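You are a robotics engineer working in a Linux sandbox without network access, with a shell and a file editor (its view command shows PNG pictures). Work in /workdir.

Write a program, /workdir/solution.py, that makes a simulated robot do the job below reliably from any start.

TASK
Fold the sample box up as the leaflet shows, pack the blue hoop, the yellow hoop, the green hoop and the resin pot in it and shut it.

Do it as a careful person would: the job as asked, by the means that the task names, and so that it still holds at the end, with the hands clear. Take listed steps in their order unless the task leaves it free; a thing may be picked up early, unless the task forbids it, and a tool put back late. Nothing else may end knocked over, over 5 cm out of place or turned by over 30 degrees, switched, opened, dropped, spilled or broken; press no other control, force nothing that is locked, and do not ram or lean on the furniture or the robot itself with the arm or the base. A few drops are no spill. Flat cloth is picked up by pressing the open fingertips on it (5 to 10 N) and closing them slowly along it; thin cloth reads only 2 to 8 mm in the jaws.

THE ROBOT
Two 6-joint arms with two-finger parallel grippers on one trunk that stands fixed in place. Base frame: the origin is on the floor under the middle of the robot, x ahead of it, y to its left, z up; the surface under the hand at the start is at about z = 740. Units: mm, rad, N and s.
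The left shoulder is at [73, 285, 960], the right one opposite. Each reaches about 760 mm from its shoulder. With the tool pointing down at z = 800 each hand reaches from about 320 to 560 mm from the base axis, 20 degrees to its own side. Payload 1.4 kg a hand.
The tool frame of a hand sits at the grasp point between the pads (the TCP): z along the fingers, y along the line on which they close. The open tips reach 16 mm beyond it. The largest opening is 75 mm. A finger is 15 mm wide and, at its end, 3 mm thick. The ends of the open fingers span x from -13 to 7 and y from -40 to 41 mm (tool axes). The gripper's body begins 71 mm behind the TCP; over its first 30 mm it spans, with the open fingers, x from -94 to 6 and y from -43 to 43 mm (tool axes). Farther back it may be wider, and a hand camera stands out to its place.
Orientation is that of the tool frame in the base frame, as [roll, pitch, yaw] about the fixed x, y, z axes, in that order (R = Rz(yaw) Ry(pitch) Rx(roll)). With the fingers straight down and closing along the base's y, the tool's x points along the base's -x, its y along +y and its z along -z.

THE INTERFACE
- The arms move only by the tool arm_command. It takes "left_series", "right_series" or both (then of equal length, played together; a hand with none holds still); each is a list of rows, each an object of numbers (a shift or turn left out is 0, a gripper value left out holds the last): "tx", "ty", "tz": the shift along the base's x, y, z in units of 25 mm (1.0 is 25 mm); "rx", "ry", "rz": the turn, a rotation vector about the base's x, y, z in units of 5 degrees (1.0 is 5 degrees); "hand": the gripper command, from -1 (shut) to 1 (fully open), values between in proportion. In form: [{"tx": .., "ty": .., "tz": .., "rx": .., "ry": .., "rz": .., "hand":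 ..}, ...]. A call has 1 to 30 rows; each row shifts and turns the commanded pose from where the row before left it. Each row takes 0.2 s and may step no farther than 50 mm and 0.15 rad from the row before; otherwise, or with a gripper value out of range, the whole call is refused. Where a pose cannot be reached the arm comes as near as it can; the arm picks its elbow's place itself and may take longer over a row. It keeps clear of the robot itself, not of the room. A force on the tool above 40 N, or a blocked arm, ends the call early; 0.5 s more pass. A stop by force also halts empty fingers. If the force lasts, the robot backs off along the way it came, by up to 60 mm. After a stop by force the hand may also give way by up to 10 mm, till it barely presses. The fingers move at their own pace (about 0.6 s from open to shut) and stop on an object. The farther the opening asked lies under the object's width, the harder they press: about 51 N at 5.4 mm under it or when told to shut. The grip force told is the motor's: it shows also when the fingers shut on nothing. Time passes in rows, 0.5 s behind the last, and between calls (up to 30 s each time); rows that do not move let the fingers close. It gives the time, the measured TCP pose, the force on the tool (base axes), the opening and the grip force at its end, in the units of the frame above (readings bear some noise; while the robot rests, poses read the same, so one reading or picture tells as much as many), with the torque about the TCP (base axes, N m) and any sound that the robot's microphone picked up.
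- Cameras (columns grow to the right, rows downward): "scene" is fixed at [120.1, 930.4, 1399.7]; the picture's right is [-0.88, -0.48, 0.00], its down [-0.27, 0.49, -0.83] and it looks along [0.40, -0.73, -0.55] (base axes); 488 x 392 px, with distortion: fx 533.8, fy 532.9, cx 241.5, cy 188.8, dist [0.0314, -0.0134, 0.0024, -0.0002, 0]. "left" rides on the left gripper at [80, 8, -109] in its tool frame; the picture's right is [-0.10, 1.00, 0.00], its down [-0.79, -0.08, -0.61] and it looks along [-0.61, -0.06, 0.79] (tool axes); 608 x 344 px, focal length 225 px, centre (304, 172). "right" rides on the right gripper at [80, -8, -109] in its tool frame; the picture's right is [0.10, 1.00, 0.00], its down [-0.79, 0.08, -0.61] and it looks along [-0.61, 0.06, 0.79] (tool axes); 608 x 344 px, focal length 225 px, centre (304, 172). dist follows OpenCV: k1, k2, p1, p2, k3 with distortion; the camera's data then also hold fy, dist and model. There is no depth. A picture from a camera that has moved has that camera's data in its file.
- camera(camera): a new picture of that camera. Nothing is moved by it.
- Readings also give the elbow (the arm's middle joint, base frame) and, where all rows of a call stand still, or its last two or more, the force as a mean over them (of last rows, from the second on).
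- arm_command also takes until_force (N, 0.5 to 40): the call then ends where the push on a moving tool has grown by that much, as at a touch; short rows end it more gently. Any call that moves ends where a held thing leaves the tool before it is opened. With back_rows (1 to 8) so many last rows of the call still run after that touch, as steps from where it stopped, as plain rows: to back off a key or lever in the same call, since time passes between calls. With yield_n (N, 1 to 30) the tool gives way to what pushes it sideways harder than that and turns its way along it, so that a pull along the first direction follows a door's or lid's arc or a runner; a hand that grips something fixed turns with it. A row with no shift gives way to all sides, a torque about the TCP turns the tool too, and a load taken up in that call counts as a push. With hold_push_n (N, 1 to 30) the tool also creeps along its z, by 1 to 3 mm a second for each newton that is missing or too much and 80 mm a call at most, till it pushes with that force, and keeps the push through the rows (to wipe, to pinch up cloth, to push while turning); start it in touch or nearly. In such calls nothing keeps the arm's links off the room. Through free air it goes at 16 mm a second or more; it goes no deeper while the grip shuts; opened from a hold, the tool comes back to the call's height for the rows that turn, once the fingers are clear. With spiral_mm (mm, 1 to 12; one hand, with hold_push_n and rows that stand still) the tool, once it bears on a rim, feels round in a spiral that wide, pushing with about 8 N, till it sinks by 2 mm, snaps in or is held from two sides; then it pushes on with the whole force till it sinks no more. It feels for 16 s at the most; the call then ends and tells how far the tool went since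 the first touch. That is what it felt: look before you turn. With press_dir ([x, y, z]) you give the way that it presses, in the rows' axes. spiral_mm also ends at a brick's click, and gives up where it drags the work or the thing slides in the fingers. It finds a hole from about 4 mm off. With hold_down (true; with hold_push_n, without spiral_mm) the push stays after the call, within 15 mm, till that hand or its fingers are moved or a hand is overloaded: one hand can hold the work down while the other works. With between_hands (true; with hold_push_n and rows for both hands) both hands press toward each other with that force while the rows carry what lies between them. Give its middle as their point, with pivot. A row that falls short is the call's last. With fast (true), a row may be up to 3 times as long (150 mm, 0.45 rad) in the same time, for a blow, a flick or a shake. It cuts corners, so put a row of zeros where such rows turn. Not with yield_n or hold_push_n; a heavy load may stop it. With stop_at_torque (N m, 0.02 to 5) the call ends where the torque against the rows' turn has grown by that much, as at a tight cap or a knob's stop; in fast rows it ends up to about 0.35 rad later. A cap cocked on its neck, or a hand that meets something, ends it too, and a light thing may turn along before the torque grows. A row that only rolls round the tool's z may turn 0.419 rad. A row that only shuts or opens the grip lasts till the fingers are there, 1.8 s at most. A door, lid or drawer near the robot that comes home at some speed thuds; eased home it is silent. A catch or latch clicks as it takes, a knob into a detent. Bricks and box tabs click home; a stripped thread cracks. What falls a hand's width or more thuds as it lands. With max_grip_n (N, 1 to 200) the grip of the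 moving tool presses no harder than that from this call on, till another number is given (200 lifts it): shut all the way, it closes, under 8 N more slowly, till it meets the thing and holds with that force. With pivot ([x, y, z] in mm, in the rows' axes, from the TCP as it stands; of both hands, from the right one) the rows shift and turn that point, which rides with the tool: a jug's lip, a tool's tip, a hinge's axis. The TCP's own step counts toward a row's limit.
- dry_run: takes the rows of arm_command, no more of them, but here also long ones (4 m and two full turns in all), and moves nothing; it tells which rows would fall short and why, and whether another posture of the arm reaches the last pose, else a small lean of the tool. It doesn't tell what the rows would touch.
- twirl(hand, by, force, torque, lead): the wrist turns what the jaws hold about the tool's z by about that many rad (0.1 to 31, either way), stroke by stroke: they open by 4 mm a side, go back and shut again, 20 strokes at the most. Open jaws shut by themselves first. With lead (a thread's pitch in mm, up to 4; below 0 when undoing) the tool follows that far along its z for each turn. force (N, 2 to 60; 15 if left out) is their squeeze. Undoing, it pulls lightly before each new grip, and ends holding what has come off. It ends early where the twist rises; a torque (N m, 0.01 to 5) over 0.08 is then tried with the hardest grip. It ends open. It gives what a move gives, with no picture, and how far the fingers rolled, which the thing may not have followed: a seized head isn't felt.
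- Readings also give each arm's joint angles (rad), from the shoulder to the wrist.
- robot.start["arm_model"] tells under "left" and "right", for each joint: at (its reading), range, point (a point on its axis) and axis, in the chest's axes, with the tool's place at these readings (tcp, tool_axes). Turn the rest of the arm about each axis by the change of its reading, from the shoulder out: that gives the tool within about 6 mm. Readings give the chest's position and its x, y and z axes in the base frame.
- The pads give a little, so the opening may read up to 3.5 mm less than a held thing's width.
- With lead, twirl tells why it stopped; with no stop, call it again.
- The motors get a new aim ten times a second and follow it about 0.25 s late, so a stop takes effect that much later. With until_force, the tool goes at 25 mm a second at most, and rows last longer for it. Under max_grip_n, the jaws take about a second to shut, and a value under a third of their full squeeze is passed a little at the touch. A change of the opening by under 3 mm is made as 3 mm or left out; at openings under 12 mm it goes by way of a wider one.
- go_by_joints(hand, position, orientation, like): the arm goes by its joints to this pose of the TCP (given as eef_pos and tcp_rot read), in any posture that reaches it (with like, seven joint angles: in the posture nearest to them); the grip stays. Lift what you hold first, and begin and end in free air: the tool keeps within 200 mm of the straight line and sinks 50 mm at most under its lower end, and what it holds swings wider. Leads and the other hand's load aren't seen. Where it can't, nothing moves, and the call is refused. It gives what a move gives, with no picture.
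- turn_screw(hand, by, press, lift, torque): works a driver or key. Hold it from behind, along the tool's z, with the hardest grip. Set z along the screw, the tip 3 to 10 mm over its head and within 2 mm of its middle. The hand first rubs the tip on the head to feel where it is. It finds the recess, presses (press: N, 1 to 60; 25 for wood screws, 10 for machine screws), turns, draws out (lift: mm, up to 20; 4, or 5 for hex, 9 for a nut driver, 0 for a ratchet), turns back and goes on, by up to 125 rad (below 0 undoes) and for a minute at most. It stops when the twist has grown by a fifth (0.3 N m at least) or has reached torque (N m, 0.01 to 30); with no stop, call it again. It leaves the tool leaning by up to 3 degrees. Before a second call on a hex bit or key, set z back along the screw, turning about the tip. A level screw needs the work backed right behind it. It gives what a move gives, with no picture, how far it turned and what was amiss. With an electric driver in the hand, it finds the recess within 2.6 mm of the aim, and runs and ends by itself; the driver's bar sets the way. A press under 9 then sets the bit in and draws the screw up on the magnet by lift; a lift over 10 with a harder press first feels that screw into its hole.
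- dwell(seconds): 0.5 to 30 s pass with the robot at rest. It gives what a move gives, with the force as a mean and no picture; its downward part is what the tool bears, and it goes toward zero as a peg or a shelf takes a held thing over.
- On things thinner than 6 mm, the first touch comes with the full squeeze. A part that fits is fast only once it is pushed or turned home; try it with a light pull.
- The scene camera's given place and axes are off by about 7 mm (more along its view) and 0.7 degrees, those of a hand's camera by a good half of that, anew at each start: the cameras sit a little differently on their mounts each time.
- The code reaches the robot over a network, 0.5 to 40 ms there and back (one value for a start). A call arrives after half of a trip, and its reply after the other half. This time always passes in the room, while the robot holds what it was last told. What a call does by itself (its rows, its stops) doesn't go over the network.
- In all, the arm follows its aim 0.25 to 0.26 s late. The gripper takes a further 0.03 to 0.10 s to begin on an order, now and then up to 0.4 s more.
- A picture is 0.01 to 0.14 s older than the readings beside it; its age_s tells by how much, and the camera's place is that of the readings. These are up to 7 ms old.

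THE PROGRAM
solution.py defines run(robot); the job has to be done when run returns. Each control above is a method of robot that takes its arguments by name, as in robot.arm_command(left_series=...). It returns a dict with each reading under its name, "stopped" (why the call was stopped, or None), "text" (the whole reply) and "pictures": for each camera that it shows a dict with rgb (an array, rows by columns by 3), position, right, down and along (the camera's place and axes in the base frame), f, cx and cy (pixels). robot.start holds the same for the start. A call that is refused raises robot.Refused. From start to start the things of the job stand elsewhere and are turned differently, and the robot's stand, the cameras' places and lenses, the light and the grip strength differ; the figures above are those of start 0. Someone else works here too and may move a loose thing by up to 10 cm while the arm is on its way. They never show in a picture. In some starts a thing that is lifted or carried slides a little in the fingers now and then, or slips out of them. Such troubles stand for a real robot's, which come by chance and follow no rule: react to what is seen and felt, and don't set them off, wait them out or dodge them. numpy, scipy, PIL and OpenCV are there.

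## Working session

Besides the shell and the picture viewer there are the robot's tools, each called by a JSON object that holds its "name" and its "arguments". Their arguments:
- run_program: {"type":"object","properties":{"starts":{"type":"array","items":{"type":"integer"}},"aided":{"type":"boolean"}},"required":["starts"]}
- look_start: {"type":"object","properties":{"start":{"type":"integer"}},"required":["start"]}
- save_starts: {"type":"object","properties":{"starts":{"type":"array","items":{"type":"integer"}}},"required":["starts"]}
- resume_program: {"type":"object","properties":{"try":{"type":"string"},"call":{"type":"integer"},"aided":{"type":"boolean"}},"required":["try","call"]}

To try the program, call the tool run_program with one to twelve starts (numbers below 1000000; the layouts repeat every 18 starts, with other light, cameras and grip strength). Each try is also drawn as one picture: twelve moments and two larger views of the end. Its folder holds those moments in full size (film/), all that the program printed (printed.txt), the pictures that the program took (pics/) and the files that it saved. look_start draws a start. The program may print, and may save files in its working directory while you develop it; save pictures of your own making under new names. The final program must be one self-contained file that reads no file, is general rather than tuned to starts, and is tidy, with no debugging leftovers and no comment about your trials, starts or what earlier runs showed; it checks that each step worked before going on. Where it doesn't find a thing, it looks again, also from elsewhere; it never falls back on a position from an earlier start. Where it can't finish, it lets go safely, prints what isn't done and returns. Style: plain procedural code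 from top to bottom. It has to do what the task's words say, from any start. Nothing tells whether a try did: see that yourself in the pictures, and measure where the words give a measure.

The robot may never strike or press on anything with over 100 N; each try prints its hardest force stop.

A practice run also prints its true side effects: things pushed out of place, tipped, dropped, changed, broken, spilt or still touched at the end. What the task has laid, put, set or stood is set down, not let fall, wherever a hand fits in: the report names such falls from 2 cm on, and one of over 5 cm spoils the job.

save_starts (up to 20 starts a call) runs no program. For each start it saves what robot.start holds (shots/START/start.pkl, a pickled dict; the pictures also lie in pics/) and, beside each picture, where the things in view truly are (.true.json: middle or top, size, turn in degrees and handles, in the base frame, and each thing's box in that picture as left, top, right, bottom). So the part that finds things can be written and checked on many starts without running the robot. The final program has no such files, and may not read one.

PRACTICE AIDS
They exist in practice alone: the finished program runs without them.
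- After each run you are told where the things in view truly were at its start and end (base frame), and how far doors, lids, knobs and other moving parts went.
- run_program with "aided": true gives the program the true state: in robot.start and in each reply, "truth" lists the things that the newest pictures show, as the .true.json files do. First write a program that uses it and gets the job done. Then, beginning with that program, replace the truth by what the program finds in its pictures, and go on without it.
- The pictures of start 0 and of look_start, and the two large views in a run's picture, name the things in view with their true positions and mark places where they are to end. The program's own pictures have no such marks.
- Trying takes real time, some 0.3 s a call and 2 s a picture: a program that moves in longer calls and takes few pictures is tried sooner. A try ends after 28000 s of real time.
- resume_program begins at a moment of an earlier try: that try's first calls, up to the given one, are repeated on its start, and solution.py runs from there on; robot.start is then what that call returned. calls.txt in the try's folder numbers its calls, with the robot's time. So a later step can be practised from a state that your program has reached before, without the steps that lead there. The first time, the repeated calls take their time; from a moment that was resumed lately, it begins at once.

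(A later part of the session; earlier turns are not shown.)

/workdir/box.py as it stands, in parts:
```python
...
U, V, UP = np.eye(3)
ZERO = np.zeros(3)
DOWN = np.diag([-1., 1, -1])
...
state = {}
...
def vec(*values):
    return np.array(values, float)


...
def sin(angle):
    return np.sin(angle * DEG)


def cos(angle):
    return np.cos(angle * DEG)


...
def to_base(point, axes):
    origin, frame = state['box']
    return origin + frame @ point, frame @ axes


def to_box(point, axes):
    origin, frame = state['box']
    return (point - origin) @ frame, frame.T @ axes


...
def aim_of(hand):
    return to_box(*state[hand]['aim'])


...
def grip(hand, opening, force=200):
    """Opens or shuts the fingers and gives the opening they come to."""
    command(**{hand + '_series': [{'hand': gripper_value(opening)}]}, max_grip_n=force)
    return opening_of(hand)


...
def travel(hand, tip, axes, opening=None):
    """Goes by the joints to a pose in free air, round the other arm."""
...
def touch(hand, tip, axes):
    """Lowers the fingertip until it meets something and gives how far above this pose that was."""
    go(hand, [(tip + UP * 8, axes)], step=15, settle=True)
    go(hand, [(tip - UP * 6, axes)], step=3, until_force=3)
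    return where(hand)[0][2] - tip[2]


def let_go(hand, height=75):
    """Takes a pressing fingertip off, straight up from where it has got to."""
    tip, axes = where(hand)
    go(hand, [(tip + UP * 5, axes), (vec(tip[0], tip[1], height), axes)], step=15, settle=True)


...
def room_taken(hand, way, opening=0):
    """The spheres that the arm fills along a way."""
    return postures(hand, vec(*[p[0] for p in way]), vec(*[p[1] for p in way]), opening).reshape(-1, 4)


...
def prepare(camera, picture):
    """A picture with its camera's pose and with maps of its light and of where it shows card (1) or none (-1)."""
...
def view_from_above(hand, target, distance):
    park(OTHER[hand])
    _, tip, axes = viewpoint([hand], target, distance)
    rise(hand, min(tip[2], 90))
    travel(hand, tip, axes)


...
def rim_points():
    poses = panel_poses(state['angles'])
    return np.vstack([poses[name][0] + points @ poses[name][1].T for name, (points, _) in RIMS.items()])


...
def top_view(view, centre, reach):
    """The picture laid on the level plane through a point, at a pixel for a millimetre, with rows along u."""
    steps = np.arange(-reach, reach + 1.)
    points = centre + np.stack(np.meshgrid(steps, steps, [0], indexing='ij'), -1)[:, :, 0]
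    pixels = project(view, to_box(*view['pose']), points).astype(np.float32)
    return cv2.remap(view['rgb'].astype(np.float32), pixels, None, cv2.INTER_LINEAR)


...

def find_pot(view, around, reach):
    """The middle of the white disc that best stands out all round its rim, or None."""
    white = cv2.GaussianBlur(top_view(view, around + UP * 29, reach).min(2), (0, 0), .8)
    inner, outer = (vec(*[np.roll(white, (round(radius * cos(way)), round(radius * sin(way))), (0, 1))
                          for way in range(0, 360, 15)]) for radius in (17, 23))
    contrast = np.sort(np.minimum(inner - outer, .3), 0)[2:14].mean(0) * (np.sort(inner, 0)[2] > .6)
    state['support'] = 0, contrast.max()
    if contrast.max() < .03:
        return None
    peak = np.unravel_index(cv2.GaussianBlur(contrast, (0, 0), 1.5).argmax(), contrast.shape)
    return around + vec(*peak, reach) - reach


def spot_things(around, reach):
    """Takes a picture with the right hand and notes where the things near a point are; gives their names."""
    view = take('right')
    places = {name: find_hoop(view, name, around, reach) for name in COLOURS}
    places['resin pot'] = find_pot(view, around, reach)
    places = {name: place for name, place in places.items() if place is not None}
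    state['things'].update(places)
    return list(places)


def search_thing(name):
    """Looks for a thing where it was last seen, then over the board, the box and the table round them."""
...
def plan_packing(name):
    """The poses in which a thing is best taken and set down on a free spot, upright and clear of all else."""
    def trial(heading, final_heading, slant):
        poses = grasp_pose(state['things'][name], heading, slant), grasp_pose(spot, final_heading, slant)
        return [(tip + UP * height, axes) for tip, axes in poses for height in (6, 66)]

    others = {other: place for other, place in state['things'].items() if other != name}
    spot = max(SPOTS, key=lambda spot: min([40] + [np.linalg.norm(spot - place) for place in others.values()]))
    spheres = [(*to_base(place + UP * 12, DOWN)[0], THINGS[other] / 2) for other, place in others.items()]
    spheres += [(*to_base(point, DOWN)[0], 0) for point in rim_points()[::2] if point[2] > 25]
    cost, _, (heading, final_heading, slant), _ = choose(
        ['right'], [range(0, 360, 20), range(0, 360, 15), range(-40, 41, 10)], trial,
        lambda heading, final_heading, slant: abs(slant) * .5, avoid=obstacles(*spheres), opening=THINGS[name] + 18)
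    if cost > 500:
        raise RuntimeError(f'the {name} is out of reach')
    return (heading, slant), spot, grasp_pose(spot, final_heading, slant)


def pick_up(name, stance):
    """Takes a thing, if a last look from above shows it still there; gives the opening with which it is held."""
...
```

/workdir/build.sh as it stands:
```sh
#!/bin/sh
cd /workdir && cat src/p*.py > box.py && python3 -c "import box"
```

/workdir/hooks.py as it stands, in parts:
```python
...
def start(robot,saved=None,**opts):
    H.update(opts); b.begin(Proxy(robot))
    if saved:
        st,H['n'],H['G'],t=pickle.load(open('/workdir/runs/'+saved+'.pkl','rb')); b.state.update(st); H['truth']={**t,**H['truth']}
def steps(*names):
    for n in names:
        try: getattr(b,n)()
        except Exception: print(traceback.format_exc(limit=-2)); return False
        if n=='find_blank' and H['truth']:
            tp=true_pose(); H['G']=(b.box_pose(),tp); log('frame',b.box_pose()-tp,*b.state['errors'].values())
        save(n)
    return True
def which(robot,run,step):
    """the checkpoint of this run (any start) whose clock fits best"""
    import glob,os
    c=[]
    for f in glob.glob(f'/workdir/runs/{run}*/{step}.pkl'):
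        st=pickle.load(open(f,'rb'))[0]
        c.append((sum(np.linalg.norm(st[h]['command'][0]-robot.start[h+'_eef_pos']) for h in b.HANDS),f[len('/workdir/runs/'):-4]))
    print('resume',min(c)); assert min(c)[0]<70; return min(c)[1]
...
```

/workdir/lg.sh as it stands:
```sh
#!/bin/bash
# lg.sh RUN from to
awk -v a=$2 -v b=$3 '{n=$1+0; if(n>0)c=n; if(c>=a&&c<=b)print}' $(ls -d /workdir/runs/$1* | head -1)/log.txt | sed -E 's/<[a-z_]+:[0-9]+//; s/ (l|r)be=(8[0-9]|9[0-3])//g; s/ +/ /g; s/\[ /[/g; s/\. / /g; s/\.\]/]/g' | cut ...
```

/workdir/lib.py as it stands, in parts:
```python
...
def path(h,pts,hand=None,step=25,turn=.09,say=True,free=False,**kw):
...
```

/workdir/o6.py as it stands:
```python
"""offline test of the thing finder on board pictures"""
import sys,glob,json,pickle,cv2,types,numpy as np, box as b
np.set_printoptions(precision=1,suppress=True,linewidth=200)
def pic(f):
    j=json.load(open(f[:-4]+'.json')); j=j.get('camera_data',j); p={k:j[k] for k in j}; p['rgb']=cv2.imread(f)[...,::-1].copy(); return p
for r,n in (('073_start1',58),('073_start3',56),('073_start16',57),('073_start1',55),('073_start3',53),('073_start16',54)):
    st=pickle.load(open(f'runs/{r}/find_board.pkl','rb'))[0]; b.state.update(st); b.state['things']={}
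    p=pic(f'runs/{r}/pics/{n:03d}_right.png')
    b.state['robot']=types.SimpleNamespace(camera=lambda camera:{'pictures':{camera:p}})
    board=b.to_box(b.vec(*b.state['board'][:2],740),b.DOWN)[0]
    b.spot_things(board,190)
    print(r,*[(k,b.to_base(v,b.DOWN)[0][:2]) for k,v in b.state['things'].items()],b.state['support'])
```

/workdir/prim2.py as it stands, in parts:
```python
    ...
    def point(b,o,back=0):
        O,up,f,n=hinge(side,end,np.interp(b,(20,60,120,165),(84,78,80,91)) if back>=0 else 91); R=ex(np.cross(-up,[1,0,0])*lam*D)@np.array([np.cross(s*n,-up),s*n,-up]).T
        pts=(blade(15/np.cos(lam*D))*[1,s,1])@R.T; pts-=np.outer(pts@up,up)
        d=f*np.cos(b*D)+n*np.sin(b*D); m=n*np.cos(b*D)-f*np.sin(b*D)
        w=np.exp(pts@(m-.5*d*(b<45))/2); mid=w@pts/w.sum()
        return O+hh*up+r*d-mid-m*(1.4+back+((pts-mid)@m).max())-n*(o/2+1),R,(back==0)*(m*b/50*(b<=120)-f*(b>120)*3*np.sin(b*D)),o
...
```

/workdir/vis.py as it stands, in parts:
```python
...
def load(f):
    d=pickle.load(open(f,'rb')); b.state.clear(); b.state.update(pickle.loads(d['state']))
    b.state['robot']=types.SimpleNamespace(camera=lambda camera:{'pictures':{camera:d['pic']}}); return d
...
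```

```bash
cd /workdir; ./lg.sh 088_start0 539 625 200 | sed -E 's/\| .*tab\([-0-9.,]+\)//'
```

```text
540 986s travel:328 L 5 [357 79.1 190 ] e [0.9 0.9 -1 ] F [1 -1 -0] o74.6 g0  
541 990s travel:328 R 14 [2.3 -17.6 155.7] e [-2.3 2.8 -0.2] F [-1 1 0] o0.0 g40  
542 LOOK r observe:868 True 180 1.00 [350 -32.6 85.6] err [-2.5 0.1 -0.3]
543 992s travel:328 R 7 [-237.5 -67.7 155.6] e [-1.1 0.1 -1.6] F [-1 -2 -0] o0.0 g39  
544 SPOT search_thing:1430 0.30 blue [-177.3 -103.3] e[11.2 -1.4] yellow [-170.8 -22 ] e[9.7 -2.6] green [-260.1 -96.1] e[11.7 -1.4] resin [-255.4 -16.5] e[11.7 -3.5]
CHOOSE plan_packing:1457 0 right (280, 210, 0)
545 995s travel:328 R 12 [-177.7 -101.3 66 ] e [-0.2 -2.3 1.3] F [-0 2 1] o74.8 g0  
546 SPOT pick_up:1469 0.17 blue [-179 -106.3] e[14.1 -3.3] resin [-201.3 -145.3] e[144.2 40.4]
547 996s pick_up:1472 R 3 [-179.3 -104.4 36 ] e [-1.7 0.5 -0.3] F [-0 1 1] o61.6 g0  
548 999s pick_up:1473 R 11 [-179.3 -104.4 -6 ] e [-1.6 -0.9 10.3] F [1 -1 3] o61.6 g0  
549 1000s pick_up:1475 R 1 [-180.9 -105.3 7.3] e [-1.9 2.1 -1.3] F [1 0 -1] o61.6 g0  
550 1004s grip:207 R 1 [-180.9 -105.3 7.3] e [-3.3 2.4 -1.1] F [0 1 0] o0.0 g2  
551 1005s grip:207 R 1 [-180.9 -105.3 7.3] e [-2.8 2.5 -1.1] F [-0 0 0] o61.8 g0  
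552 1007s pick_up:1479 R 5 [-180.9 -105.3 66 ] e [-2.4 -0.8 -1.1] F [-0 -1 -2] o61.8 g0  
553 1007s rise:334 R 1 [-180.9 -105.3 90 ] e [-1.9 -2.2 -1.5] F [0 0 -1] o61.8 g0  
554 1010s travel:328 R 12 [-202 -116.5 155.6] e [-0.4 0.3 -0.5] F [1 3 -0] o61.8 g0  
555 SPOT search_thing:1430 0.30 blue [-224 -63.4] e[10.9 -3.9] yellow [-170.7 -22.7] e[10.4 -2.6] green [-259.9 -100.3] e[15.9 -1.5] resin [-254 -17.3] e[12.6 -2.2]
CHOOSE plan_packing:1457 7 right (260, 225, -10)
556 1013s travel:328 R 9 [-224 -63 66] e [0.4 3 -0 ] F [-1 -1 -1] o74.8 g0  
557 SPOT pick_up:1469 0.24 blue [-224.8 -67.7] e[15.1 -4.9] yellow [-175.5 -24.7] e[12 -7.5] green [-264.5 -100.6] e[15.7 -6.1] resin [-256 -17.4] e[12.5 -4.2]
558 1014s pick_up:1472 R 2 [-224.7 -67.3 36.7] e [-1.2 0.6 -0.5] F [-0 1 1] o61.8 g0  
559 1016s pick_up:1473 R 11 [-224.7 -67.3 -5.3] e [-0.8 -3.4 11.5] F [0 1 -1] o61.8 g0  
560 1017s pick_up:1475 R 1 [-225.5 -70.7 9.2] e [-0.5 -0.3 -1.5] F [-0 0 -0] o61.8 g0  
561 1020s grip:207 R 1 [-225.5 -70.7 9.2] e [-0.6 -1.4 0.3] F [-0 2 0] o39.2 g8  
562 1021s pick_up:1479 R 5 [-225.5 -70.7 66 ] e [-0.6 -2.7 0.2] F [-1 0 -0] o39.2 g7  
563 1024s travel:328 R 13 [36.3 36.3 64.7] e [0.3 -2.1 0.4] F [-1 1 0] o39.2 g7  
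564 1026s touch:352 R 4 [36.3 36.3 15.7] e [-1.2 -2.6 0.8] F [0 0 1] o39.2 g7  
565 1027s touch:353 R 5 [36.3 36.3 1.7] e [0.6 -2.1 4.4] F [1 -1 1] o39.2 g6  
566 1028s grip:207 R 1 [36.3 36.3 6.1] e [1 -1.6 -0 ] F [-1 1 -0] o53.2 g0  
567 1030s let_go:360 R 6 [37.3 34.7 80 ] e [0.7 -0.3 0.1] F [0 -0 -0] o53.2 g0  
568 1031s travel:328 R 5 [-18.1 -18.2 115.7] e [-1.9 0.1 -1.2] F [-1 2 0] o53.2 g0  
569 LOOK r observe:868 True 151 1.00 [348.6 -32.3 86.1] err [-4 0.4 0.3]
570 SPOT pack:1508 0.09 blue [43.1 40.7] e[8.9 1.5] resin [90 -93] e[112.5 336.2]
571 1033s travel:328 R 6 [-193.2 -42.3 155.7] e [2.4 0.3 0.2] F [0 -1 0] o53.2 g0  
572 SPOT search_thing:1430 0.17 yellow [-172.2 -23.4] e[11.2 -3.7] green [-263.3 -97.3] e[11.8 -2.5] resin [-307.5 -4.7] e[-2.6 -54.4]
CHOOSE plan_packing:1457 14 right (20, 345, -20)
573 1040s travel:328 R 25 [-171.1 -23 66 ] e [1.4 -0.3 1 ] F [1 -3 -1] o75.0 g0  
574 SPOT pick_up:1469 0.14 yellow [-168 -25.8] e[14 0.3] resin [-213.2 19.6] e[-20.5 41.4]
575 1040s pick_up:1472 R 2 [-166.9 -25.4 37.4] e [-0.1 2.4 0.6] F [-0 -0 1] o54.0 g0  
576 1043s pick_up:1473 R 11 [-166.9 -25.4 -4.6] e [0.9 0.3 11.4] F [-1 -0 2] o54.0 g0  
577 1044s pick_up:1475 R 1 [-166 -25.1 9.7] e [-0.6 1.6 -0.4] F [1 0 -1] o54.0 g0  
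578 1046s grip:207 R 1 [-166 -25.1 9.7] e [-0.6 2.3 0.4] F [-0 -1 0] o31.2 g12  
579 1048s pick_up:1479 R 5 [-166 -25.1 66 ] e [0.3 -0.2 -0.1] F [-0 -0 -1] o31.2 g12  
580 1050s travel:328 R 10 [37.2 -36.3 65.4] e [-0 -1.4 -0.1] F [-1 2 0] o31.2 g11  
581 1052s touch:352 R 4 [37.2 -36.3 16.4] e [-2 0.8 -0.3] F [-0 0 0] o31.2 g12  
582 1053s touch:353 R 5 [37.2 -36.3 2.4] e [-1 -2 3.3] F [-0 0 2] o31.2 g12  
583 1054s grip:207 R 1 [37.2 -36.3 5.7] e [-0.9 -2.4 0.1] F [-1 1 0] o45.2 g0  
584 1056s let_go:360 R 6 [36.2 -38.7 80 ] e [0.1 -2.3 -1.1] F [-1 -0 -1] o45.2 g0  
585 1058s travel:328 R 9 [21.6 14.1 115.6] e [3.5 1.4 -1 ] F [-3 1 0] o45.2 g0  
586 LOOK r observe:868 True 161 0.99 [352.9 -34.8 85.8] err [0.3 -2.1 0 ]
587 SPOT pack:1508 0.17 blue [43.2 41.1] e[13 -0.8] yellow [35.4 -35.4] e[15.7 -0.1] resin [-96 92] e[-80.9 161.1]
588 1061s travel:328 R 9 [-242.8 -82.6 155.6] e [-0.9 2.3 1 ] F [1 -1 -1] o45.2 g0  
589 SPOT search_thing:1430 0.30 green [-260.6 -99 ] e[16.7 -2.9] resin [-255.3 -17.3] e[16.6 -5.6]
CHOOSE plan_packing:1457 1 right (20, 0, 0)
590 1063s travel:328 R 4 [-262.5 -99.7 66 ] e [-3.3 -0.5 0.8] F [0 1 0] o75.0 g0  
591 SPOT pick_up:1469 0.00 green [-260.3 -96.1] e[13.8 -2.4]
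592 1064s pick_up:1472 R 3 [-262.2 -96.7 36 ] e [2.2 0 -0.6] F [-0 0 0] o54.0 g0  
593 1066s pick_up:1473 R 11 [-262.2 -96.7 -6 ] e [1.3 -0.9 11.1] F [-0 0 0] o54.0 g0  
594 1067s pick_up:1475 R 1 [-260.9 -97.7 8.1] e [0.9 0.7 -1.7] F [0 1 -1] o54.0 g0  
595 1069s grip:207 R 1 [-260.9 -97.7 8.1] e [1.9 1.1 -0.7] F [-0 -1 -0] o31.6 g7  
596 1071s pick_up:1479 R 5 [-260.9 -97.7 66 ] e [2 -0.3 -0.8] F [-0 1 -1] o31.6 g8  
597 1073s travel:328 R 10 [-13 36 64] e [1 0.8 -0.5] F [-2 2 1] o31.6 g8  
598 1075s touch:352 R 4 [-13 36 15] e [0.9 1.6 -0.4] F [-0 1 1] o31.6 g8  
599 1076s touch:353 R 5 [-13 36 1] e [1.5 1.2 2.8] F [1 -1 3] o31.6 g7  
600 1077s grip:207 R 1 [-13 36 3.8] e [2 0.4 0.7] F [-2 1 1] o45.6 g0  
601 1079s let_go:360 R 6 [-11 36.4 80 ] e [0.6 0.2 -0.2] F [-0 1 -1] o45.6 g0  
602 1081s travel:328 R 5 [21.6 14.1 115.6] e [1 -2.5 -0.9] F [-2 2 1] o45.6 g0  
603 LOOK r observe:868 True 150 0.99 [352.9 -34.7 86 ] err [0.3 -2 0.2]
604 SPOT pack:1508 0.16 blue [43.6 41.2] e[12.8 -0.3] yellow [35.4 -34.9] e[15.1 0.2] green [-14 36.6] e[13.4 -2.1] resin [92 -94] e[118 335.6]
605 1083s travel:328 R 9 [98.6 -69.9 155.7] e [-1.9 -1.5 -0.5] F [1 -0 -1] o45.6 g0  
606 SPOT search_thing:1430 0.03 yellow [34.3 -35.9] e[16.1 -1 ] green [-13.5 34.3] e[15.7 -1.7] resin [150 -201] e[228.8 386 ]
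CHOOSE plan_packing:1457 60 right (320, 0, -40)
607 1088s travel:328 R 19 [153.3 -203.7 66 ] e [-1.8 0.1 2.4] F [-1 1 1] o74.4 g0  
608 SPOT pick_up:1469 0.02
609 1089s rise:334 R 1 [153.3 -203.7 90 ] e [3.3 -1 -0.2] F [2 -2 -1] o74.4 g0  
610 1093s travel:328 R 19 [121.5 -165.3 150.9] e [-1.1 1 -2.9] F [1 -1 -1] o74.4 g0  
611 SPOT search_thing:1430 0.04 resin [111 -116] e[141.3 353 ]
CHOOSE plan_packing:1457 21 right (0, 345, -30)
612 1097s travel:328 R 13 [113.8 -116 66 ] e [0.9 -2.1 0.3] F [-3 2 -1] o74.4 g0  
613 SPOT pick_up:1469 0.03
614 1097s rise:334 R 1 [113.8 -116 90 ] e [3.2 -0.7 1.2] F [1 -0 -1] o74.4 g0  
615 1100s travel:328 R 13 [103.4 -90.1 155.3] e [-0.2 2.4 -0 ] F [2 -1 -1] o74.4 g0  
616 SPOT search_thing:1430 0.04 yellow [33.1 -35.9] e[16 -2.1] green [-12.2 26 ] e[24.1 -1.1] resin [244 -101] e[135.6 486.7]
CHOOSE plan_packing:1457 80 right (320, 345, -40)
617 1105s travel:328 R 19 [247.3 -103.7 66 ] e [0.6 -0.5 2.9] F [1 -0 1] o74.4 g0  
618 SPOT pick_up:1469 0.02
619 1106s rise:334 R 1 [247.3 -103.7 90 ] e [3.1 -1.3 -1.6] F [1 -2 -0] o74.4 g0  
620 1111s travel:328 R 20 [216.5 -53.6 147.8] e [-0.9 -0.1 -3.4] F [3 -1 -0] o74.4 g0  
621 SPOT search_thing:1430 0.06 resin [292 31] e[7.3 543.8]
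CHOOSE plan_packing:1457 47 right (0, 345, -40)
622 1114s travel:328 R 16 [296.3 31 66 ] e [-30.4 -37.8 16.6] F [-3 2 0] o74.4 g0  right hand out of reach, approached as 
```

```bash
cd /workdir && cat > o8.py <<'EOF'
"""o8.py RUN spot#... -> top views with the found pot"""
import sys,glob,pickle,types,cv2,numpy as np, box as b
from vis import load
run=sorted(glob.glob(f'runs/{sys.argv[1]}*'))[0]; ims=[]
for f in ([f'{run}/spot{int(n):03d}.pkl' for n in sys.argv[2:]] or sorted(glob.glob(run+'/spot*.pkl'))):
    d=load(f); v=b.prepare('right',d['pic']); R=d['reach']; p=b.find_pot(v,d['around'],R); t=d['things'].get('resin pot')
    print(f[-7:-4],R,np.round(b.state['support'][1],3),None if p is None else (b.to_base(p,b.DOWN)[0][:2]-t['centre'][:2]).round(), (b.to_box(b.vec(*t['centre']),b.DOWN)[0]-d['around'])[:2].round())
    im=np.clip(b.top_view(v,d['around']+b.UP*29,R)[...,::-1]*210,0,255).astype('u1').copy()
    if p is not None: c=(p-d['around']+R).astype(int); cv2.circle(im,(int(c[1]),int(c[0])),27,(0,0,255),1)
    ims.append(cv2.resize(im,(300,300),interpolation=cv2.INTER_CUBIC))
ims=ims[:12]
while len(ims)%4: ims.append(ims[0]*0)
cv2.imwrite('v/a.png',np.vstack([np.hstack(ims[r:r+4]) for r in range(0,len(ims),4)]))
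EOF
python3 o8.py 088 544 546 557 570 572 574 587 589
```

```text
544 150 0.3 [12. -3.] [-38.  53.]
546 60 0.172 [144.  40.] [-75.  99.]
557 60 0.245 [13. -4.] [-29.  59.]
570 110 0.093 [112. 336.] [-253.   -4.]
572 150 0.166 [ -3. -54.] [-78.  21.]
574 60 0.137 [-20.  41.] [-81.  20.]
587 110 0.169 [-81. 161.] [-251.   -0.]
589 150 0.3 [17. -6.] [12. 97.]
```

View /workdir/v/a.png

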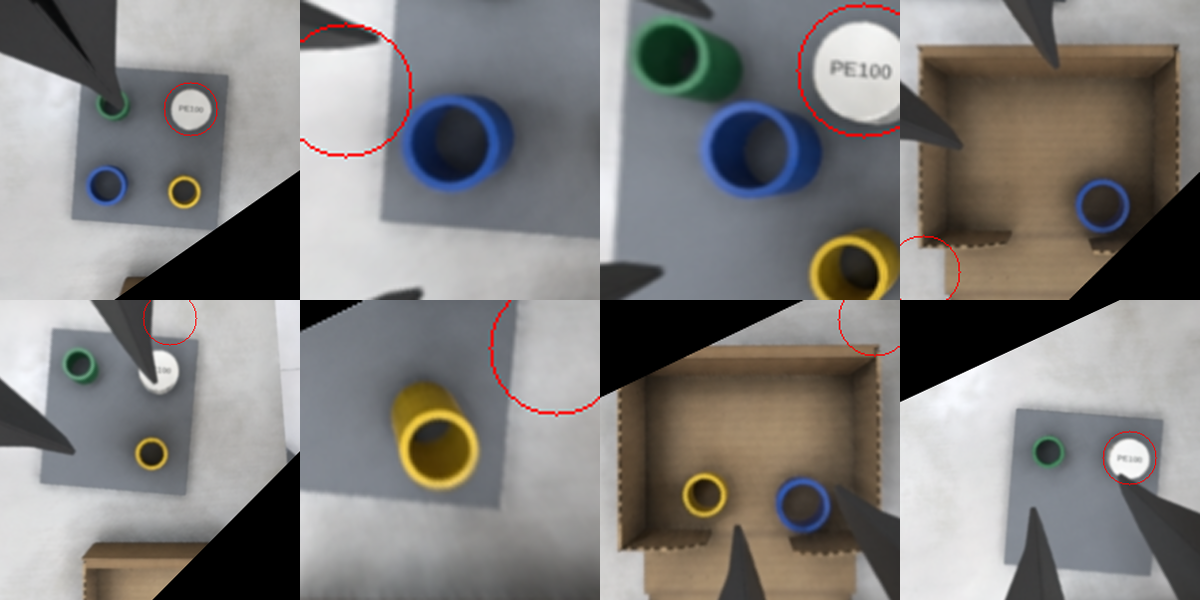

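```bash
cd /workdir && python3 - <<'EOF'
import re
def sub(f,a,b,n=1):
    s=open(f).read(); assert s.count(a)>=1,(f,a); open(f,'w').write(s.replace(a,b,n))
s=open('src/p6.py').read()
i,j=s.index('def find_pot'),s.index('def spot_things')
s=s[:i]+'''def find_pot(view, around, reach):
    """The middle of the evenly white disc that best shows a rim all round and a label, or None."""
    white = cv2.GaussianBlur(top_view(view, around + UP * 29, reach).min(2), (0, 0), .6)
    inner, outer = (vec(*[np.roll(white, (round(radius * cos(way)), round(radius * sin(way))), (0, 1))
                          for way in range(0, 360, 15)])[:, 24:-24, 24:-24] for radius in (16, 23))
    label = cv2.blur(cv2.morphologyEx(white, cv2.MORPH_BLACKHAT, np.ones((11, 11))), (19, 19))[24:-24, 24:-24]
    rim = np.sort(np.minimum(inner - outer, .3), 0)[2:8].mean(0)
    score = (rim + np.minimum(2 * label, .08)) * (inner.min(0) > np.maximum(.55, .85 * inner.max(0)))
    state['support'] = 0, score.max()
    if score.max() < .09:
        return None
    peak = np.unravel_index(cv2.GaussianBlur(score, (0, 0), 1.5).argmax(), score.shape)
    return around + vec(peak[0] + 24 - reach, peak[1] + 24 - reach, 0)


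'''+s[j:]
open('src/p6.py','w').write(s)
sub('src/p6.py',"    spheres += [(*to_base(point, DOWN)[0], 0) for point in rim_points()[::2] if point[2] > 25]\n","    spheres += [(*to_base(point, DOWN)[0], 0) for point in rim_points()[::2] if point[2] > 25]\n    spheres += list(room_taken('left', [aim_of('left')], 75))\n")
sub('src/p2.py',"    travel(hand, tip, axes)\n","    travel(hand, tip, axes, 75)\n")
EOF
./build.sh; python3 o8.py 088; python3 o6.py
cat > solution.py <<'EOF'
import sys; sys.path.insert(0,'/workdir')
from hooks import *
from box import *
import box as b
def run(robot):
    start(robot,saved=which(robot,'087','raise_wings_and_flap'),cheat=True)
    state['things']={}
    search_thing('resin pot'); stance,spot,final=plan_packing('resin pot'); print(pick_up('resin pot',stance))
    tip,axes=aim_of('right'); tip=tip*(1,1,0)+vec(-20,75,0)
    travel('right',tip+UP*64,axes); print(touch('right',tip+UP*4,axes)); grip('right',60); let_go('right',80)
    for d,dist in ((ZERO,260),(U*60,300),(-V*70,380),(-U*70,380)):
        view_from_above('right',tip+d,dist); b.spot_things(tip+d,dist//2)
    steps('pack','shut_lid')
EOF
```

```text
544 150 0.38 [12. -3.] [-38.  53.]
546 60 0.0 None [-75.  99.]
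555 150 0.38 [12. -2.] [-74. 102.]
557 60 0.004 None [-29.  59.]
570 110 0.0 None [-253.   -4.]
572 150 0.036 None [-78.  21.]
574 60 -0.0 None [-81.  20.]
587 110 0.0 None [-251.   -0.]
589 150 0.38 [17. -6.] [12. 97.]
591 60 -0.0 None [10. 99.]
604 110 0.0 None [-251.    0.]
606 150 0.038 None [-343.   94.]
608 60 0.036 None [-401.  201.]
611 150 0.033 None [-401.  201.]
613 60 0.019 None [-362.  116.]
616 150 0.025 None [-362.  116.]
618 60 0.025 None [-495.  101.]
621 150 0.025 None [-495.  101.]
073_start1 ('blue hoop', array([ 494. , -101.1])) ('yellow hoop', array([ 460.6, -174.6])) ('green hoop', array([ 570.7, -136.3])) ('resin pot', array([ 537.2, -208.6])) (0, np.float64(0.37999999821186065))
073_start3 ('blue hoop', array([ 434.8, -115.6])) ('yellow hoop', array([ 471.4, -188. ])) ('green hoop', array([511.4, -77.4])) ('resin pot', array([ 546.9, -148.9])) (0, np.float64(0.37999999821186065))
073_start16 ('blue hoop', array([ 465.4, -127.4])) ('yellow hoop', array([ 430.6, -201.1])) ('green hoop', array([ 542.1, -164.7])) ('resin pot', array([ 506.4, -236.5])) (0, np.float64(0.37999999821186065))
073_start1 ('blue hoop', array([496.4, -99.1])) ('yellow hoop', array([ 462.2, -171.7])) ('green hoop', array([ 571.6, -133.8])) (0, np.float64(0.026737002655863762))
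073_start3 ('blue hoop', array([ 435.3, -114. ])) ('yellow hoop', array([ 471.3, -186.3])) ('green hoop', array([512.2, -76.6])) ('resin pot', array([ 546.7, -147.9])) (0, np.float64(0.37999999821186065))
073_start16 ('blue hoop', array([ 465.2, -127.1])) ('yellow hoop', array([ 430. , -199.8])) ('green hoop', array([ 541.6, -164. ])) ('resin pot', array([ 505.1, -234.7])) (0, np.float64(0.37999999821186065))
```

{"name": "resume_program", "arguments": {"try": "087_start0", "call": 539, "aided": true}}

```text
start 0: the program ran to its end; ended at 1186 s after 124 calls; force stops 0; side effects: sample box lid is still touched; picture: runs/089_start0/film.png
truly, at the start (base frame, mm): sample box middle [375.0, 17.0, 741.0], turned -80.0 degrees; blue hoop middle [428.0, -212.0, 758.0], turned 169.0 degrees; sample box inside top [377.0, 17.0, 743.0], turned -80.0 degrees; yellow hoop middle [350.0, -197.0, 758.0], turned 169.0 degrees; green hoop middle [413.0, -295.0, 758.0], turned 169.0 degrees; resin pot middle [334.0, -280.0, 759.0], turned 169.0 degrees; sample box front wall middle [283.0, 1.0, 741.0], turned to -0.0 degrees (shut 90.0, open 0.0); sample box wall top middle [256.0, -3.0, 741.0], turned to -0.0 degrees (shut 90.0, open 0.0); sample box inner wall middle [230.0, -8.0, 741.0], turned to -0.0 degrees (shut 90.0, open 0.0); sample box left front ear middle [263.0, 110.0, 741.0], turned to -0.0 degrees (shut 90.0, open 0.0); sample box right front ear middle [300.0, -108.0, 741.0], turned to -0.0 degrees (shut 90.0, open 0.0); sample board middle [381.0, -246.0, 744.0], turned 169.0 degrees; sample box left side middle [357.0, 126.0, 741.0], turned to 0.0 degrees (shut 90.0, open 0.0); sample box right side middle [394.0, -92.0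, 741.0], turned to 0.0 degrees (shut 90.0, open 0.0); sample box back wall middle [467.0, 33.0, 741.0], turned to -0.0 degrees (shut 90.0, open 0.0); sample box left back ear middle [448.0, 141.0, 741.0], turned to 0.0 degrees (shut 90.0, open 0.0)
truly, at the end (base frame, mm): sample box middle [335.0, -89.0, 741.0], turned -7.0 degrees; blue hoop middle [308.0, -49.0, 753.0], turned 96.0 degrees; sample box inside top [335.0, -87.0, 743.0], turned -7.0 degrees; yellow hoop middle [375.0, -45.0, 753.0], turned -46.0 degrees; green hoop middle [300.0, -94.0, 753.0], turned 9.0 degrees; resin pot middle [371.0, -100.0, 754.0], turned -57.0 degrees; sample box lid flap middle [338.0, -64.0, 908.0], turned to 55.9 degrees (shut 90.0, open 0.0); sample box lid middle [343.0, -22.0, 844.0], turned to 48.3 degrees (shut 90.0, open 0.0); sample box right lid wing middle [422.0, -50.0, 840.0], turned to 92.8 degrees (shut 90.0, open 0.0); sample box left lid wing middle [261.0, -29.0, 840.0], turned to 93.8 degrees (shut 90.0, open 0.0); sample box back wall middle [345.0, -9.0, 763.0], turned to 63.3 degrees (shut 90.0, open 0.0); sample box right back ear middle [402.0, -31.0, 765.0], turned to 89.2 degrees (shut 90.0, open 0.0); sample box left back ear middle [284.0, -14.0, 766.0], turned to 87.3 degrees (shut 90.0, open 0.0); sample box right side middle [420.0, -100.0, 766.0], turned to 91.1 degrees (shut 90.0, open 0.0); sample box wall top middle [326.0, -154.0, 790.0], turned to 80.3 degrees (shut 90.0, open 0.0); sample box left side middle [249.0, -77.0, 766.0], turned to 88.8 degrees (shut 90.0, open 0.0)
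truly, parts that move: sample box front wall turns from 90 (shut) to 0 (open) degrees: -0 at the start, -0 to 90.4 on the way, 89.5 at the end; sample box wall top turns from 90 (shut) to 0 (open) degrees: -0 at the start, -0 to 80.3 on the way, 80.3 at the end; sample box inner wall turns from 90 (shut) to 0 (open) degrees: -0 at the start, -0 to 98.7 on the way, 98.7 at the end; sample box left front ear turns from 90 (shut) to 0 (open) degrees: -0 at the start, -0 to -0 on the way, -0 at the end; sample box right front ear turns from 90 (shut) to 0 (open) degrees: -0 at the start, -0 to -0 on the way, -0 at the end; sample box left side turns from 90 (shut) to 0 (open) degrees: 0 at the start, 0 to 88.8 on the way, 88.8 at the end; sample box right side turns from 90 (shut) to 0 (open) degrees: 0 at the start, 0 to 91.1 on the way, 91.1 at the end; sample box back wall turns from 90 (shut) to 0 (open) degrees: -0 at the start, -0 to 90.5 on the way, 63.3 at the end
resume (np.float64(7.4468671887219795), '087_start0/raise_wings_and_flap')
0
1.0917114783032957
580 LOOK r observe:868<pack:1510 True 155 1.00 [349.2 -33.1  86. ] err [-3.3 -0.4  0.2]
SAVED pack call 634 06:20 1124s [352.8 -35.1  85.6] fw=90 iw=99 lbe=84 lfe=90 lw=96 ls=89 lf=56 rbe=89 rfe=90 rw=93 rs=91 wt=80
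637 LOOK l observe:868<shut_lid:1615 True 186 1.00 [348.6 -29.   85.1] err [-4.   3.7 -0.7]
663 LOOK l observe:868<shut_lid:1622 True 120 0.75 [348.3 -69.5  82.7] err [-0.  19.1 -0.1] bw=89/63 l=29/48
SAVED shut_lid call 663 06:23 1186s [348.3 -69.5  82.7] bw=63 fw=90 iw=99 lbe=87 lfe=90 lw=94 ls=89 l=48 lf=56 rbe=89 rfe=90 rw=93 rs=91 wt=80
```

```bash
cd /workdir && ./lg.sh 089_start0 539 634 170 | grep -E "SPOT|grip|CHOOSE|LOOK" | sed -E 's/\| .*tab\([-0-9.,]+\)//' | head -44; ./lg.sh 089_start0 634 665 260 | sed -E 's/ (fw|iw|lfe|rfe|ls|rs|wt)=[-0-9.]+//g; s/tab\([-0-9.,]+\)//'
```

```text
542 SPOT search_thing:1432 0.38 blue [-177.8 -108.2] e[12.9 -2.8] yellow [-171 -27.9] e[12.5 -3.1] green [-262.1 -101.3] e[12.8 -4.3] resin [-256 -20.9] e[12.3 -4.2]
CHOOSE plan_packing:1460 0 right (220, 225, 0)
544 SPOT pick_up:1472 0.38 resin [-249 -26.9] e[8.8 -7.8]
548 994s grip:207 R 1 [-247.2 -27.1 29.1] e [-0.6 1.4 -0.3] F [0 -0 -1] o61.6 g0  
553 1000s grip:207 R 1 [-267.2 47.9 5.1] e [-0.5 -0.8 0.2] F [0 -2 1] o61.6 g0  
556 SPOT run:12 0.38 yellow [-168.7 -25 ] e[9.8 -0.7] resin [-208.2 -58.1] e[10.3 -1.8]
558 SPOT run:12 0.04 yellow [-170.9 -28.2] e[12.8 -3.1] green [-260.7 -92.6] e[4.3 -2.1]
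560 SPOT run:12 0.38 blue [-178.2 -107.5] e[12.2 -3.2] yellow [-171.2 -27.1] e[11.7 -3.3] green [-262.6 -100.9] e[12.4 -4.7] resin [-210.2 -60.1] e[12.2 -4 ]
562 SPOT run:12 0.04 green [-266.1 -97.8] e[9 -7.9]
564 LOOK r observe:868 True 173 1.00 [353 -31.8 85.4] err [0.5 0.9 -0.4]
566 SPOT search_thing:1432 0.38 blue [-179.1 -99.5] e[9.7 -2.3] yellow [-172.8 -18.8] e[8.8 -3.6] green [-263.4 -93.6] e[11 -3.9] resin [-209.2 -53.5] e[11.5 -1.7]
CHOOSE plan_packing:1460 0 right (280, 210, 0)
568 SPOT pick_up:1472 0.00 blue [-179 -104.2] e[14.4 -2.6]
572 1024s grip:207 R 1 [-180.3 -102.7 7.2] e [-2.6 3.5 -0.7] F [1 -0 -1] o38.4 g9  
577 1034s grip:207 R 1 [37.7 37 6.6] e [0.9 -1.5 0.1] F [-1 1 1] o52.4 g0  
580 LOOK r observe:868 True 155 1.00 [349.2 -33.1 86 ] err [-3.3 -0.4 0.2]
581 SPOT pack:1511 -0.00 blue [36.3 31.2] e[9.6 0.3]
583 SPOT search_thing:1432 0.38 yellow [-170.9 -23.5] e[11.7 -3.2] green [-261.9 -96 ] e[12.6 -3.1] resin [-208.8 -55.8] e[12.3 -2.3]
CHOOSE plan_packing:1460 13 right (200, 345, -20)
585 SPOT pick_up:1472 0.38 yellow [-172.2 -28.1] e[16.2 -4.9] resin [-206.9 -59.5] e[16.1 -0.7]
589 1048s grip:207 R 1 [-173.8 -30.8 10.3] e [-1 -0.2 -0.2] F [-1 0 0] o31.6 g8  
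594 1059s grip:207 R 1 [37.2 -36.3 5 ] e [1.5 -0.9 0.1] F [-0 0 0] o45.6 g0  
597 LOOK r observe:868 True 129 0.98 [352.6 -35 86 ] err [0.1 -2.3 0.2]
598 SPOT pack:1511 0.00 blue [37.8 31.3] e[13 -0.1] yellow [35.2 -35.9] e[15.9 0.6]
600 SPOT search_thing:1432 0.38 green [-260.2 -96.8] e[17.1 -3.3] resin [-207.9 -57 ] e[17 -3.4]
CHOOSE plan_packing:1460 1 right (160, 0, 0)
603 SPOT pick_up:1472 -0.00 green [-261.8 -92.9] e[13.1 -4.7]
607 1081s grip:207 R 1 [-257.8 -95.1 6.9] e [2 1 -0.4] F [-0 -2 0] o30.8 g9  
613 1094s grip:207 R 1 [-13 36 4.4] e [-0.3 -1 -0.6] F [2 -1 -1] o44.8 g0  
616 LOOK r observe:868 True 130 1.00 [352.7 -34.5 86 ] err [0.1 -1.9 0.2]
617 SPOT pack:1511 0.00 blue [35.9 31.6] e[12.6 -1.5] yellow [33.5 -35.5] e[15.5 -0.6] green [-10.7 33.8] e[13.3 -2.9]
619 SPOT search_thing:1432 0.38 resin [-206.9 -57 ] e[17 -1.9]
CHOOSE plan_packing:1460 6 right (240, 15, 0)
621 SPOT pick_up:1472 0.38 resin [-206.9 -52 ] e[12.1 -1.6]
625 1111s grip:207 R 1 [-204.6 -51.5 7.9] e [1.2 1.2 -0.2] F [1 -2 1] o39.2 g11  
630 1121s grip:207 R 1 [-12.9 -36.5 4.1] e [2.5 -2 0.5] F [-1 1 0] o53.2 g0  
633 LOOK r observe:868 True 130 1.00 [352.8 -35.1 85.6] err [0.3 -2.4 -0.2]
634 SPOT pack:1511 0.38 blue [35.7 31.1] e[13.6 -2.1] yellow [33 -35.9] e[16.1 -2 ] green [-10.7 33.4] e[13.7 -3.2] resin [-9 -38] e[15 -3]
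CHOOSE plan_shutting:1558 0 right (1, 0, 0)
CHOOSE plan_shutting:1561 47 left (1, -20, 70)
CHOOSE plan_shutting:1563 0 left (1, 0, 0)
634 SPOT pack:1511 0.38 blue [35.7 31.1] e[13.6 -2.1] yellow [33 -35.9] e[16.1 -2 ] green [-10.7 33.4] e[13.7 -3.2] resin [-9 -38] e[15 -3]
SAVED pack call 634 06:20 1124s [352.8 -35.1 85.6] lw=96 lf=56 rw=93
CHOOSE plan_shutting:1558 0 right (1, 0, 0)
CHOOSE plan_shutting:1561 47 left (1, -20, 70)
CHOOSE plan_shutting:1563 0 left (1, 0, 0)
635 1128s travel:328 R 17 [-298.1 30.2 190 ] e [-2.3 -0.3 1.8] F [-0 -3 0] o75.0 g0 | lw=96 lf=56 rw=93  
636 1131s travel:328 L 8 [281 17.1 90 ] e [4 2.1 -0.8] F [-1 1 1] o30.0 g0 | lw=96 lf=56 rw=93  
637 LOOK l observe:868 True 186 1.00 [348.6 -29 85.1] err [-4 3.7 -0.7]
638 1133s travel:328 R 9 [-56 0 90] e [-4.1 3.6 -1.2] F [-0 -0 1] o0.0 g36 | lw=96 lf=56 rw=93  
639 1134s touch:352 R 3 [-56 0 57] e [2 0.6 1.4] F [-0 1 1] o0.0 g35 | lw=96 lf=56 rw=93  
640 1136s touch:353 R 5 [-56 0 43] e [2 -0.8 0.7] F [-1 0 1] o0.0 g36 | lw=96 lf=56 rw=93  
641 1137s press:1118 R 4 [-56 0 43] e [0.1 -1.6 -3.4] F [0 0 15] o0.0 g36 | lw=96 lf=56 rw=93  
642 1139s lift_lid:1572 L 7 [255.3 -0 16.5] e [0.6 -1.1 0.4] F [-0 1 1] o30.0 g0 r [-1 0 14] | lw=96 lf=56 rw=93  
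643 1142s grip:207 L 1 [255.3 -0 16.5] e [-0.3 -4.4 0.8] F [1 1 4] o2.8 g12 r [-0 0 14] | lw=96 lf=56 rw=93  
644 1147s lift_lid:1574 L 24 [228.7 -0 97.2] e [1 -0.9 0.9] F [-1 -1 1] o2.8 g12 r [1 0 12] | lw=96 l=2 lf=59 rw=93  
645 1149s lift_lid:1576 L 4 [233 17.1 144 ] e [-1.4 -5.9 0.9] F [0 1 -0] o29.6 g0 r [1 1 12] | lw=96 lf=56 rw=93  
646 1150s travel:328 L 6 [263.4 -0 127.4] e [2.5 -3.7 -1.4] F [-0 2 -1] o0.0 g39 r [-0 0 13] | lw=96 lf=56 rw=93  
647 1152s swing_lid:1584 L 5 [263.4 -0 17.4] e [-2.6 2.1 2.4] F [0 0 0] o0.0 g39 r [0 0 12] | lw=96 lf=56 rw=93  
648 1158s swing_lid:1585 L 30 [33.7 0 133.1] e [3.5 0 -1.4] F [2 3 1] o0.0 g39 r [0 -0 12] | bw=90 lw=96 l=20 lf=56 rw=93  
649 1160s swing_lid:1585 L 4 [12.8 -0 99.5] e [-1 -0.5 2 ] F [2 2 2] o0.0 g40 r [2 -0 12] | bw=90 lw=96 l=47 lf=56 rw=93  
650 1163s tuck_flap:1594 R 15 [-83.6 0 125.3] e [0.5 -2.7 -0.9] F [-1 1 -1] o32.0 g0 | bw=90 lw=96 l=47 lf=56 rw=93  
651 1164s tuck_flap:1597 L 3 [3.5 0 86.4] e [-1.6 -1.1 1 ] F [1 3 1] o0.0 g40 | bw=90 lw=96 l=60 lf=56 rw=93  
652 1167s tuck_flap:1598 R 10 [-57.6 -0 98.6] e [-0.5 -1.8 -1.3] F [-0 0 2] o32.0 g0 | bw=90 lw=96 l=65 lf=67 rw=93  
653 1169s tuck_flap:1600 L 7 [84.2 0 42 ] e [0.6 -0.5 -0.4] F [0 -0 -0] o0.0 g39 r [1 0 2] | bw=90 lw=96 l=65 lf=67 rw=93  
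654 1170s tuck_flap:1601 L 4 [70.2 -0 42 ] e [-0.4 -3 -0.8] F [1 0 0] o0.0 g39 r [1 1 1] | bw=90 lw=96 l=65 lf=67 rw=93  
655 1172s together:1591 L 5 [70.2 -0 42 ] e [-0.1 -3.8 -1.1] F [4 2 1] o0.0 g39 R 5 [-38.6 -0 87.6] e [-1.3 -0.7 -1.8] F [-4 1 2] o32.2 g2 | bw=89 lw=96 l=65 lf=108 rw=93  
656 1173s together:1591 L 3 [70.2 -0 42 ] e [0.1 -3.6 -1 ] F [3 0 2] o0.0 g40 R 3 [-44 0 66.4] e [-0.9 -0.2 -1 ] F [-4 -0 2] o32.2 g1 | bw=88 lw=96 l=76 lf=104 rw=93  
657 1175s together:1591 L 6 [70.2 -0 42 ] e [-0.4 -5.8 -1.4] F [0 1 0] o0.0 g40 R 6 [-89 0 101.4] e [1.9 -2.7 0.1] F [-0 -1 -2] o32.0 g0 | bw=59 lw=96 l=40 lf=59 rw=93  
658 1176s tuck_flap:1606 L 7 [3.5 0 94.4] e [1.4 -1 -1.3] F [2 2 -0] o0.0 g39 | bw=73 lw=96 l=45 lf=58 rw=93  
659 1180s tuck_flap:1607 L 13 [-6 -0 51.9] e [4 3.6 20.2] F [15 -2 36] o0.0 g39 | bw=74 lbe=94 lw=94 l=58 lf=54 rw=93  
660 1181s let_go:360 L 5 [-2 3.6 120 ] e [-0.4 -2 -0.8] F [-0 1 -1] o0.0 g40 | bw=67 lw=94 l=48 lf=56 rw=93  
661 1183s travel:328 R 8 [-304.1 22.9 190 ] e [2.6 -5.2 -0.9] F [0 1 -1] o32.0 g0 | bw=67 lw=94 l=48 lf=56 rw=93  
662 1186s travel:328 L 9 [17.7 -17.6 155.7] e [-0.6 0.7 1 ] F [2 2 0] o75.0 g0 | bw=63 lw=94 l=48 lf=56 rw=93  
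663 LOOK l observe:868 True 120 0.75 [348.3 -69.5 82.7] err [-0 19.1 -0.1] bw=89/63 l=29/48
SAVED shut_lid call 663 06:23 1186s [348.3 -69.5 82.7] bw=63 lw=94 l=48 lf=56 rw=93
```

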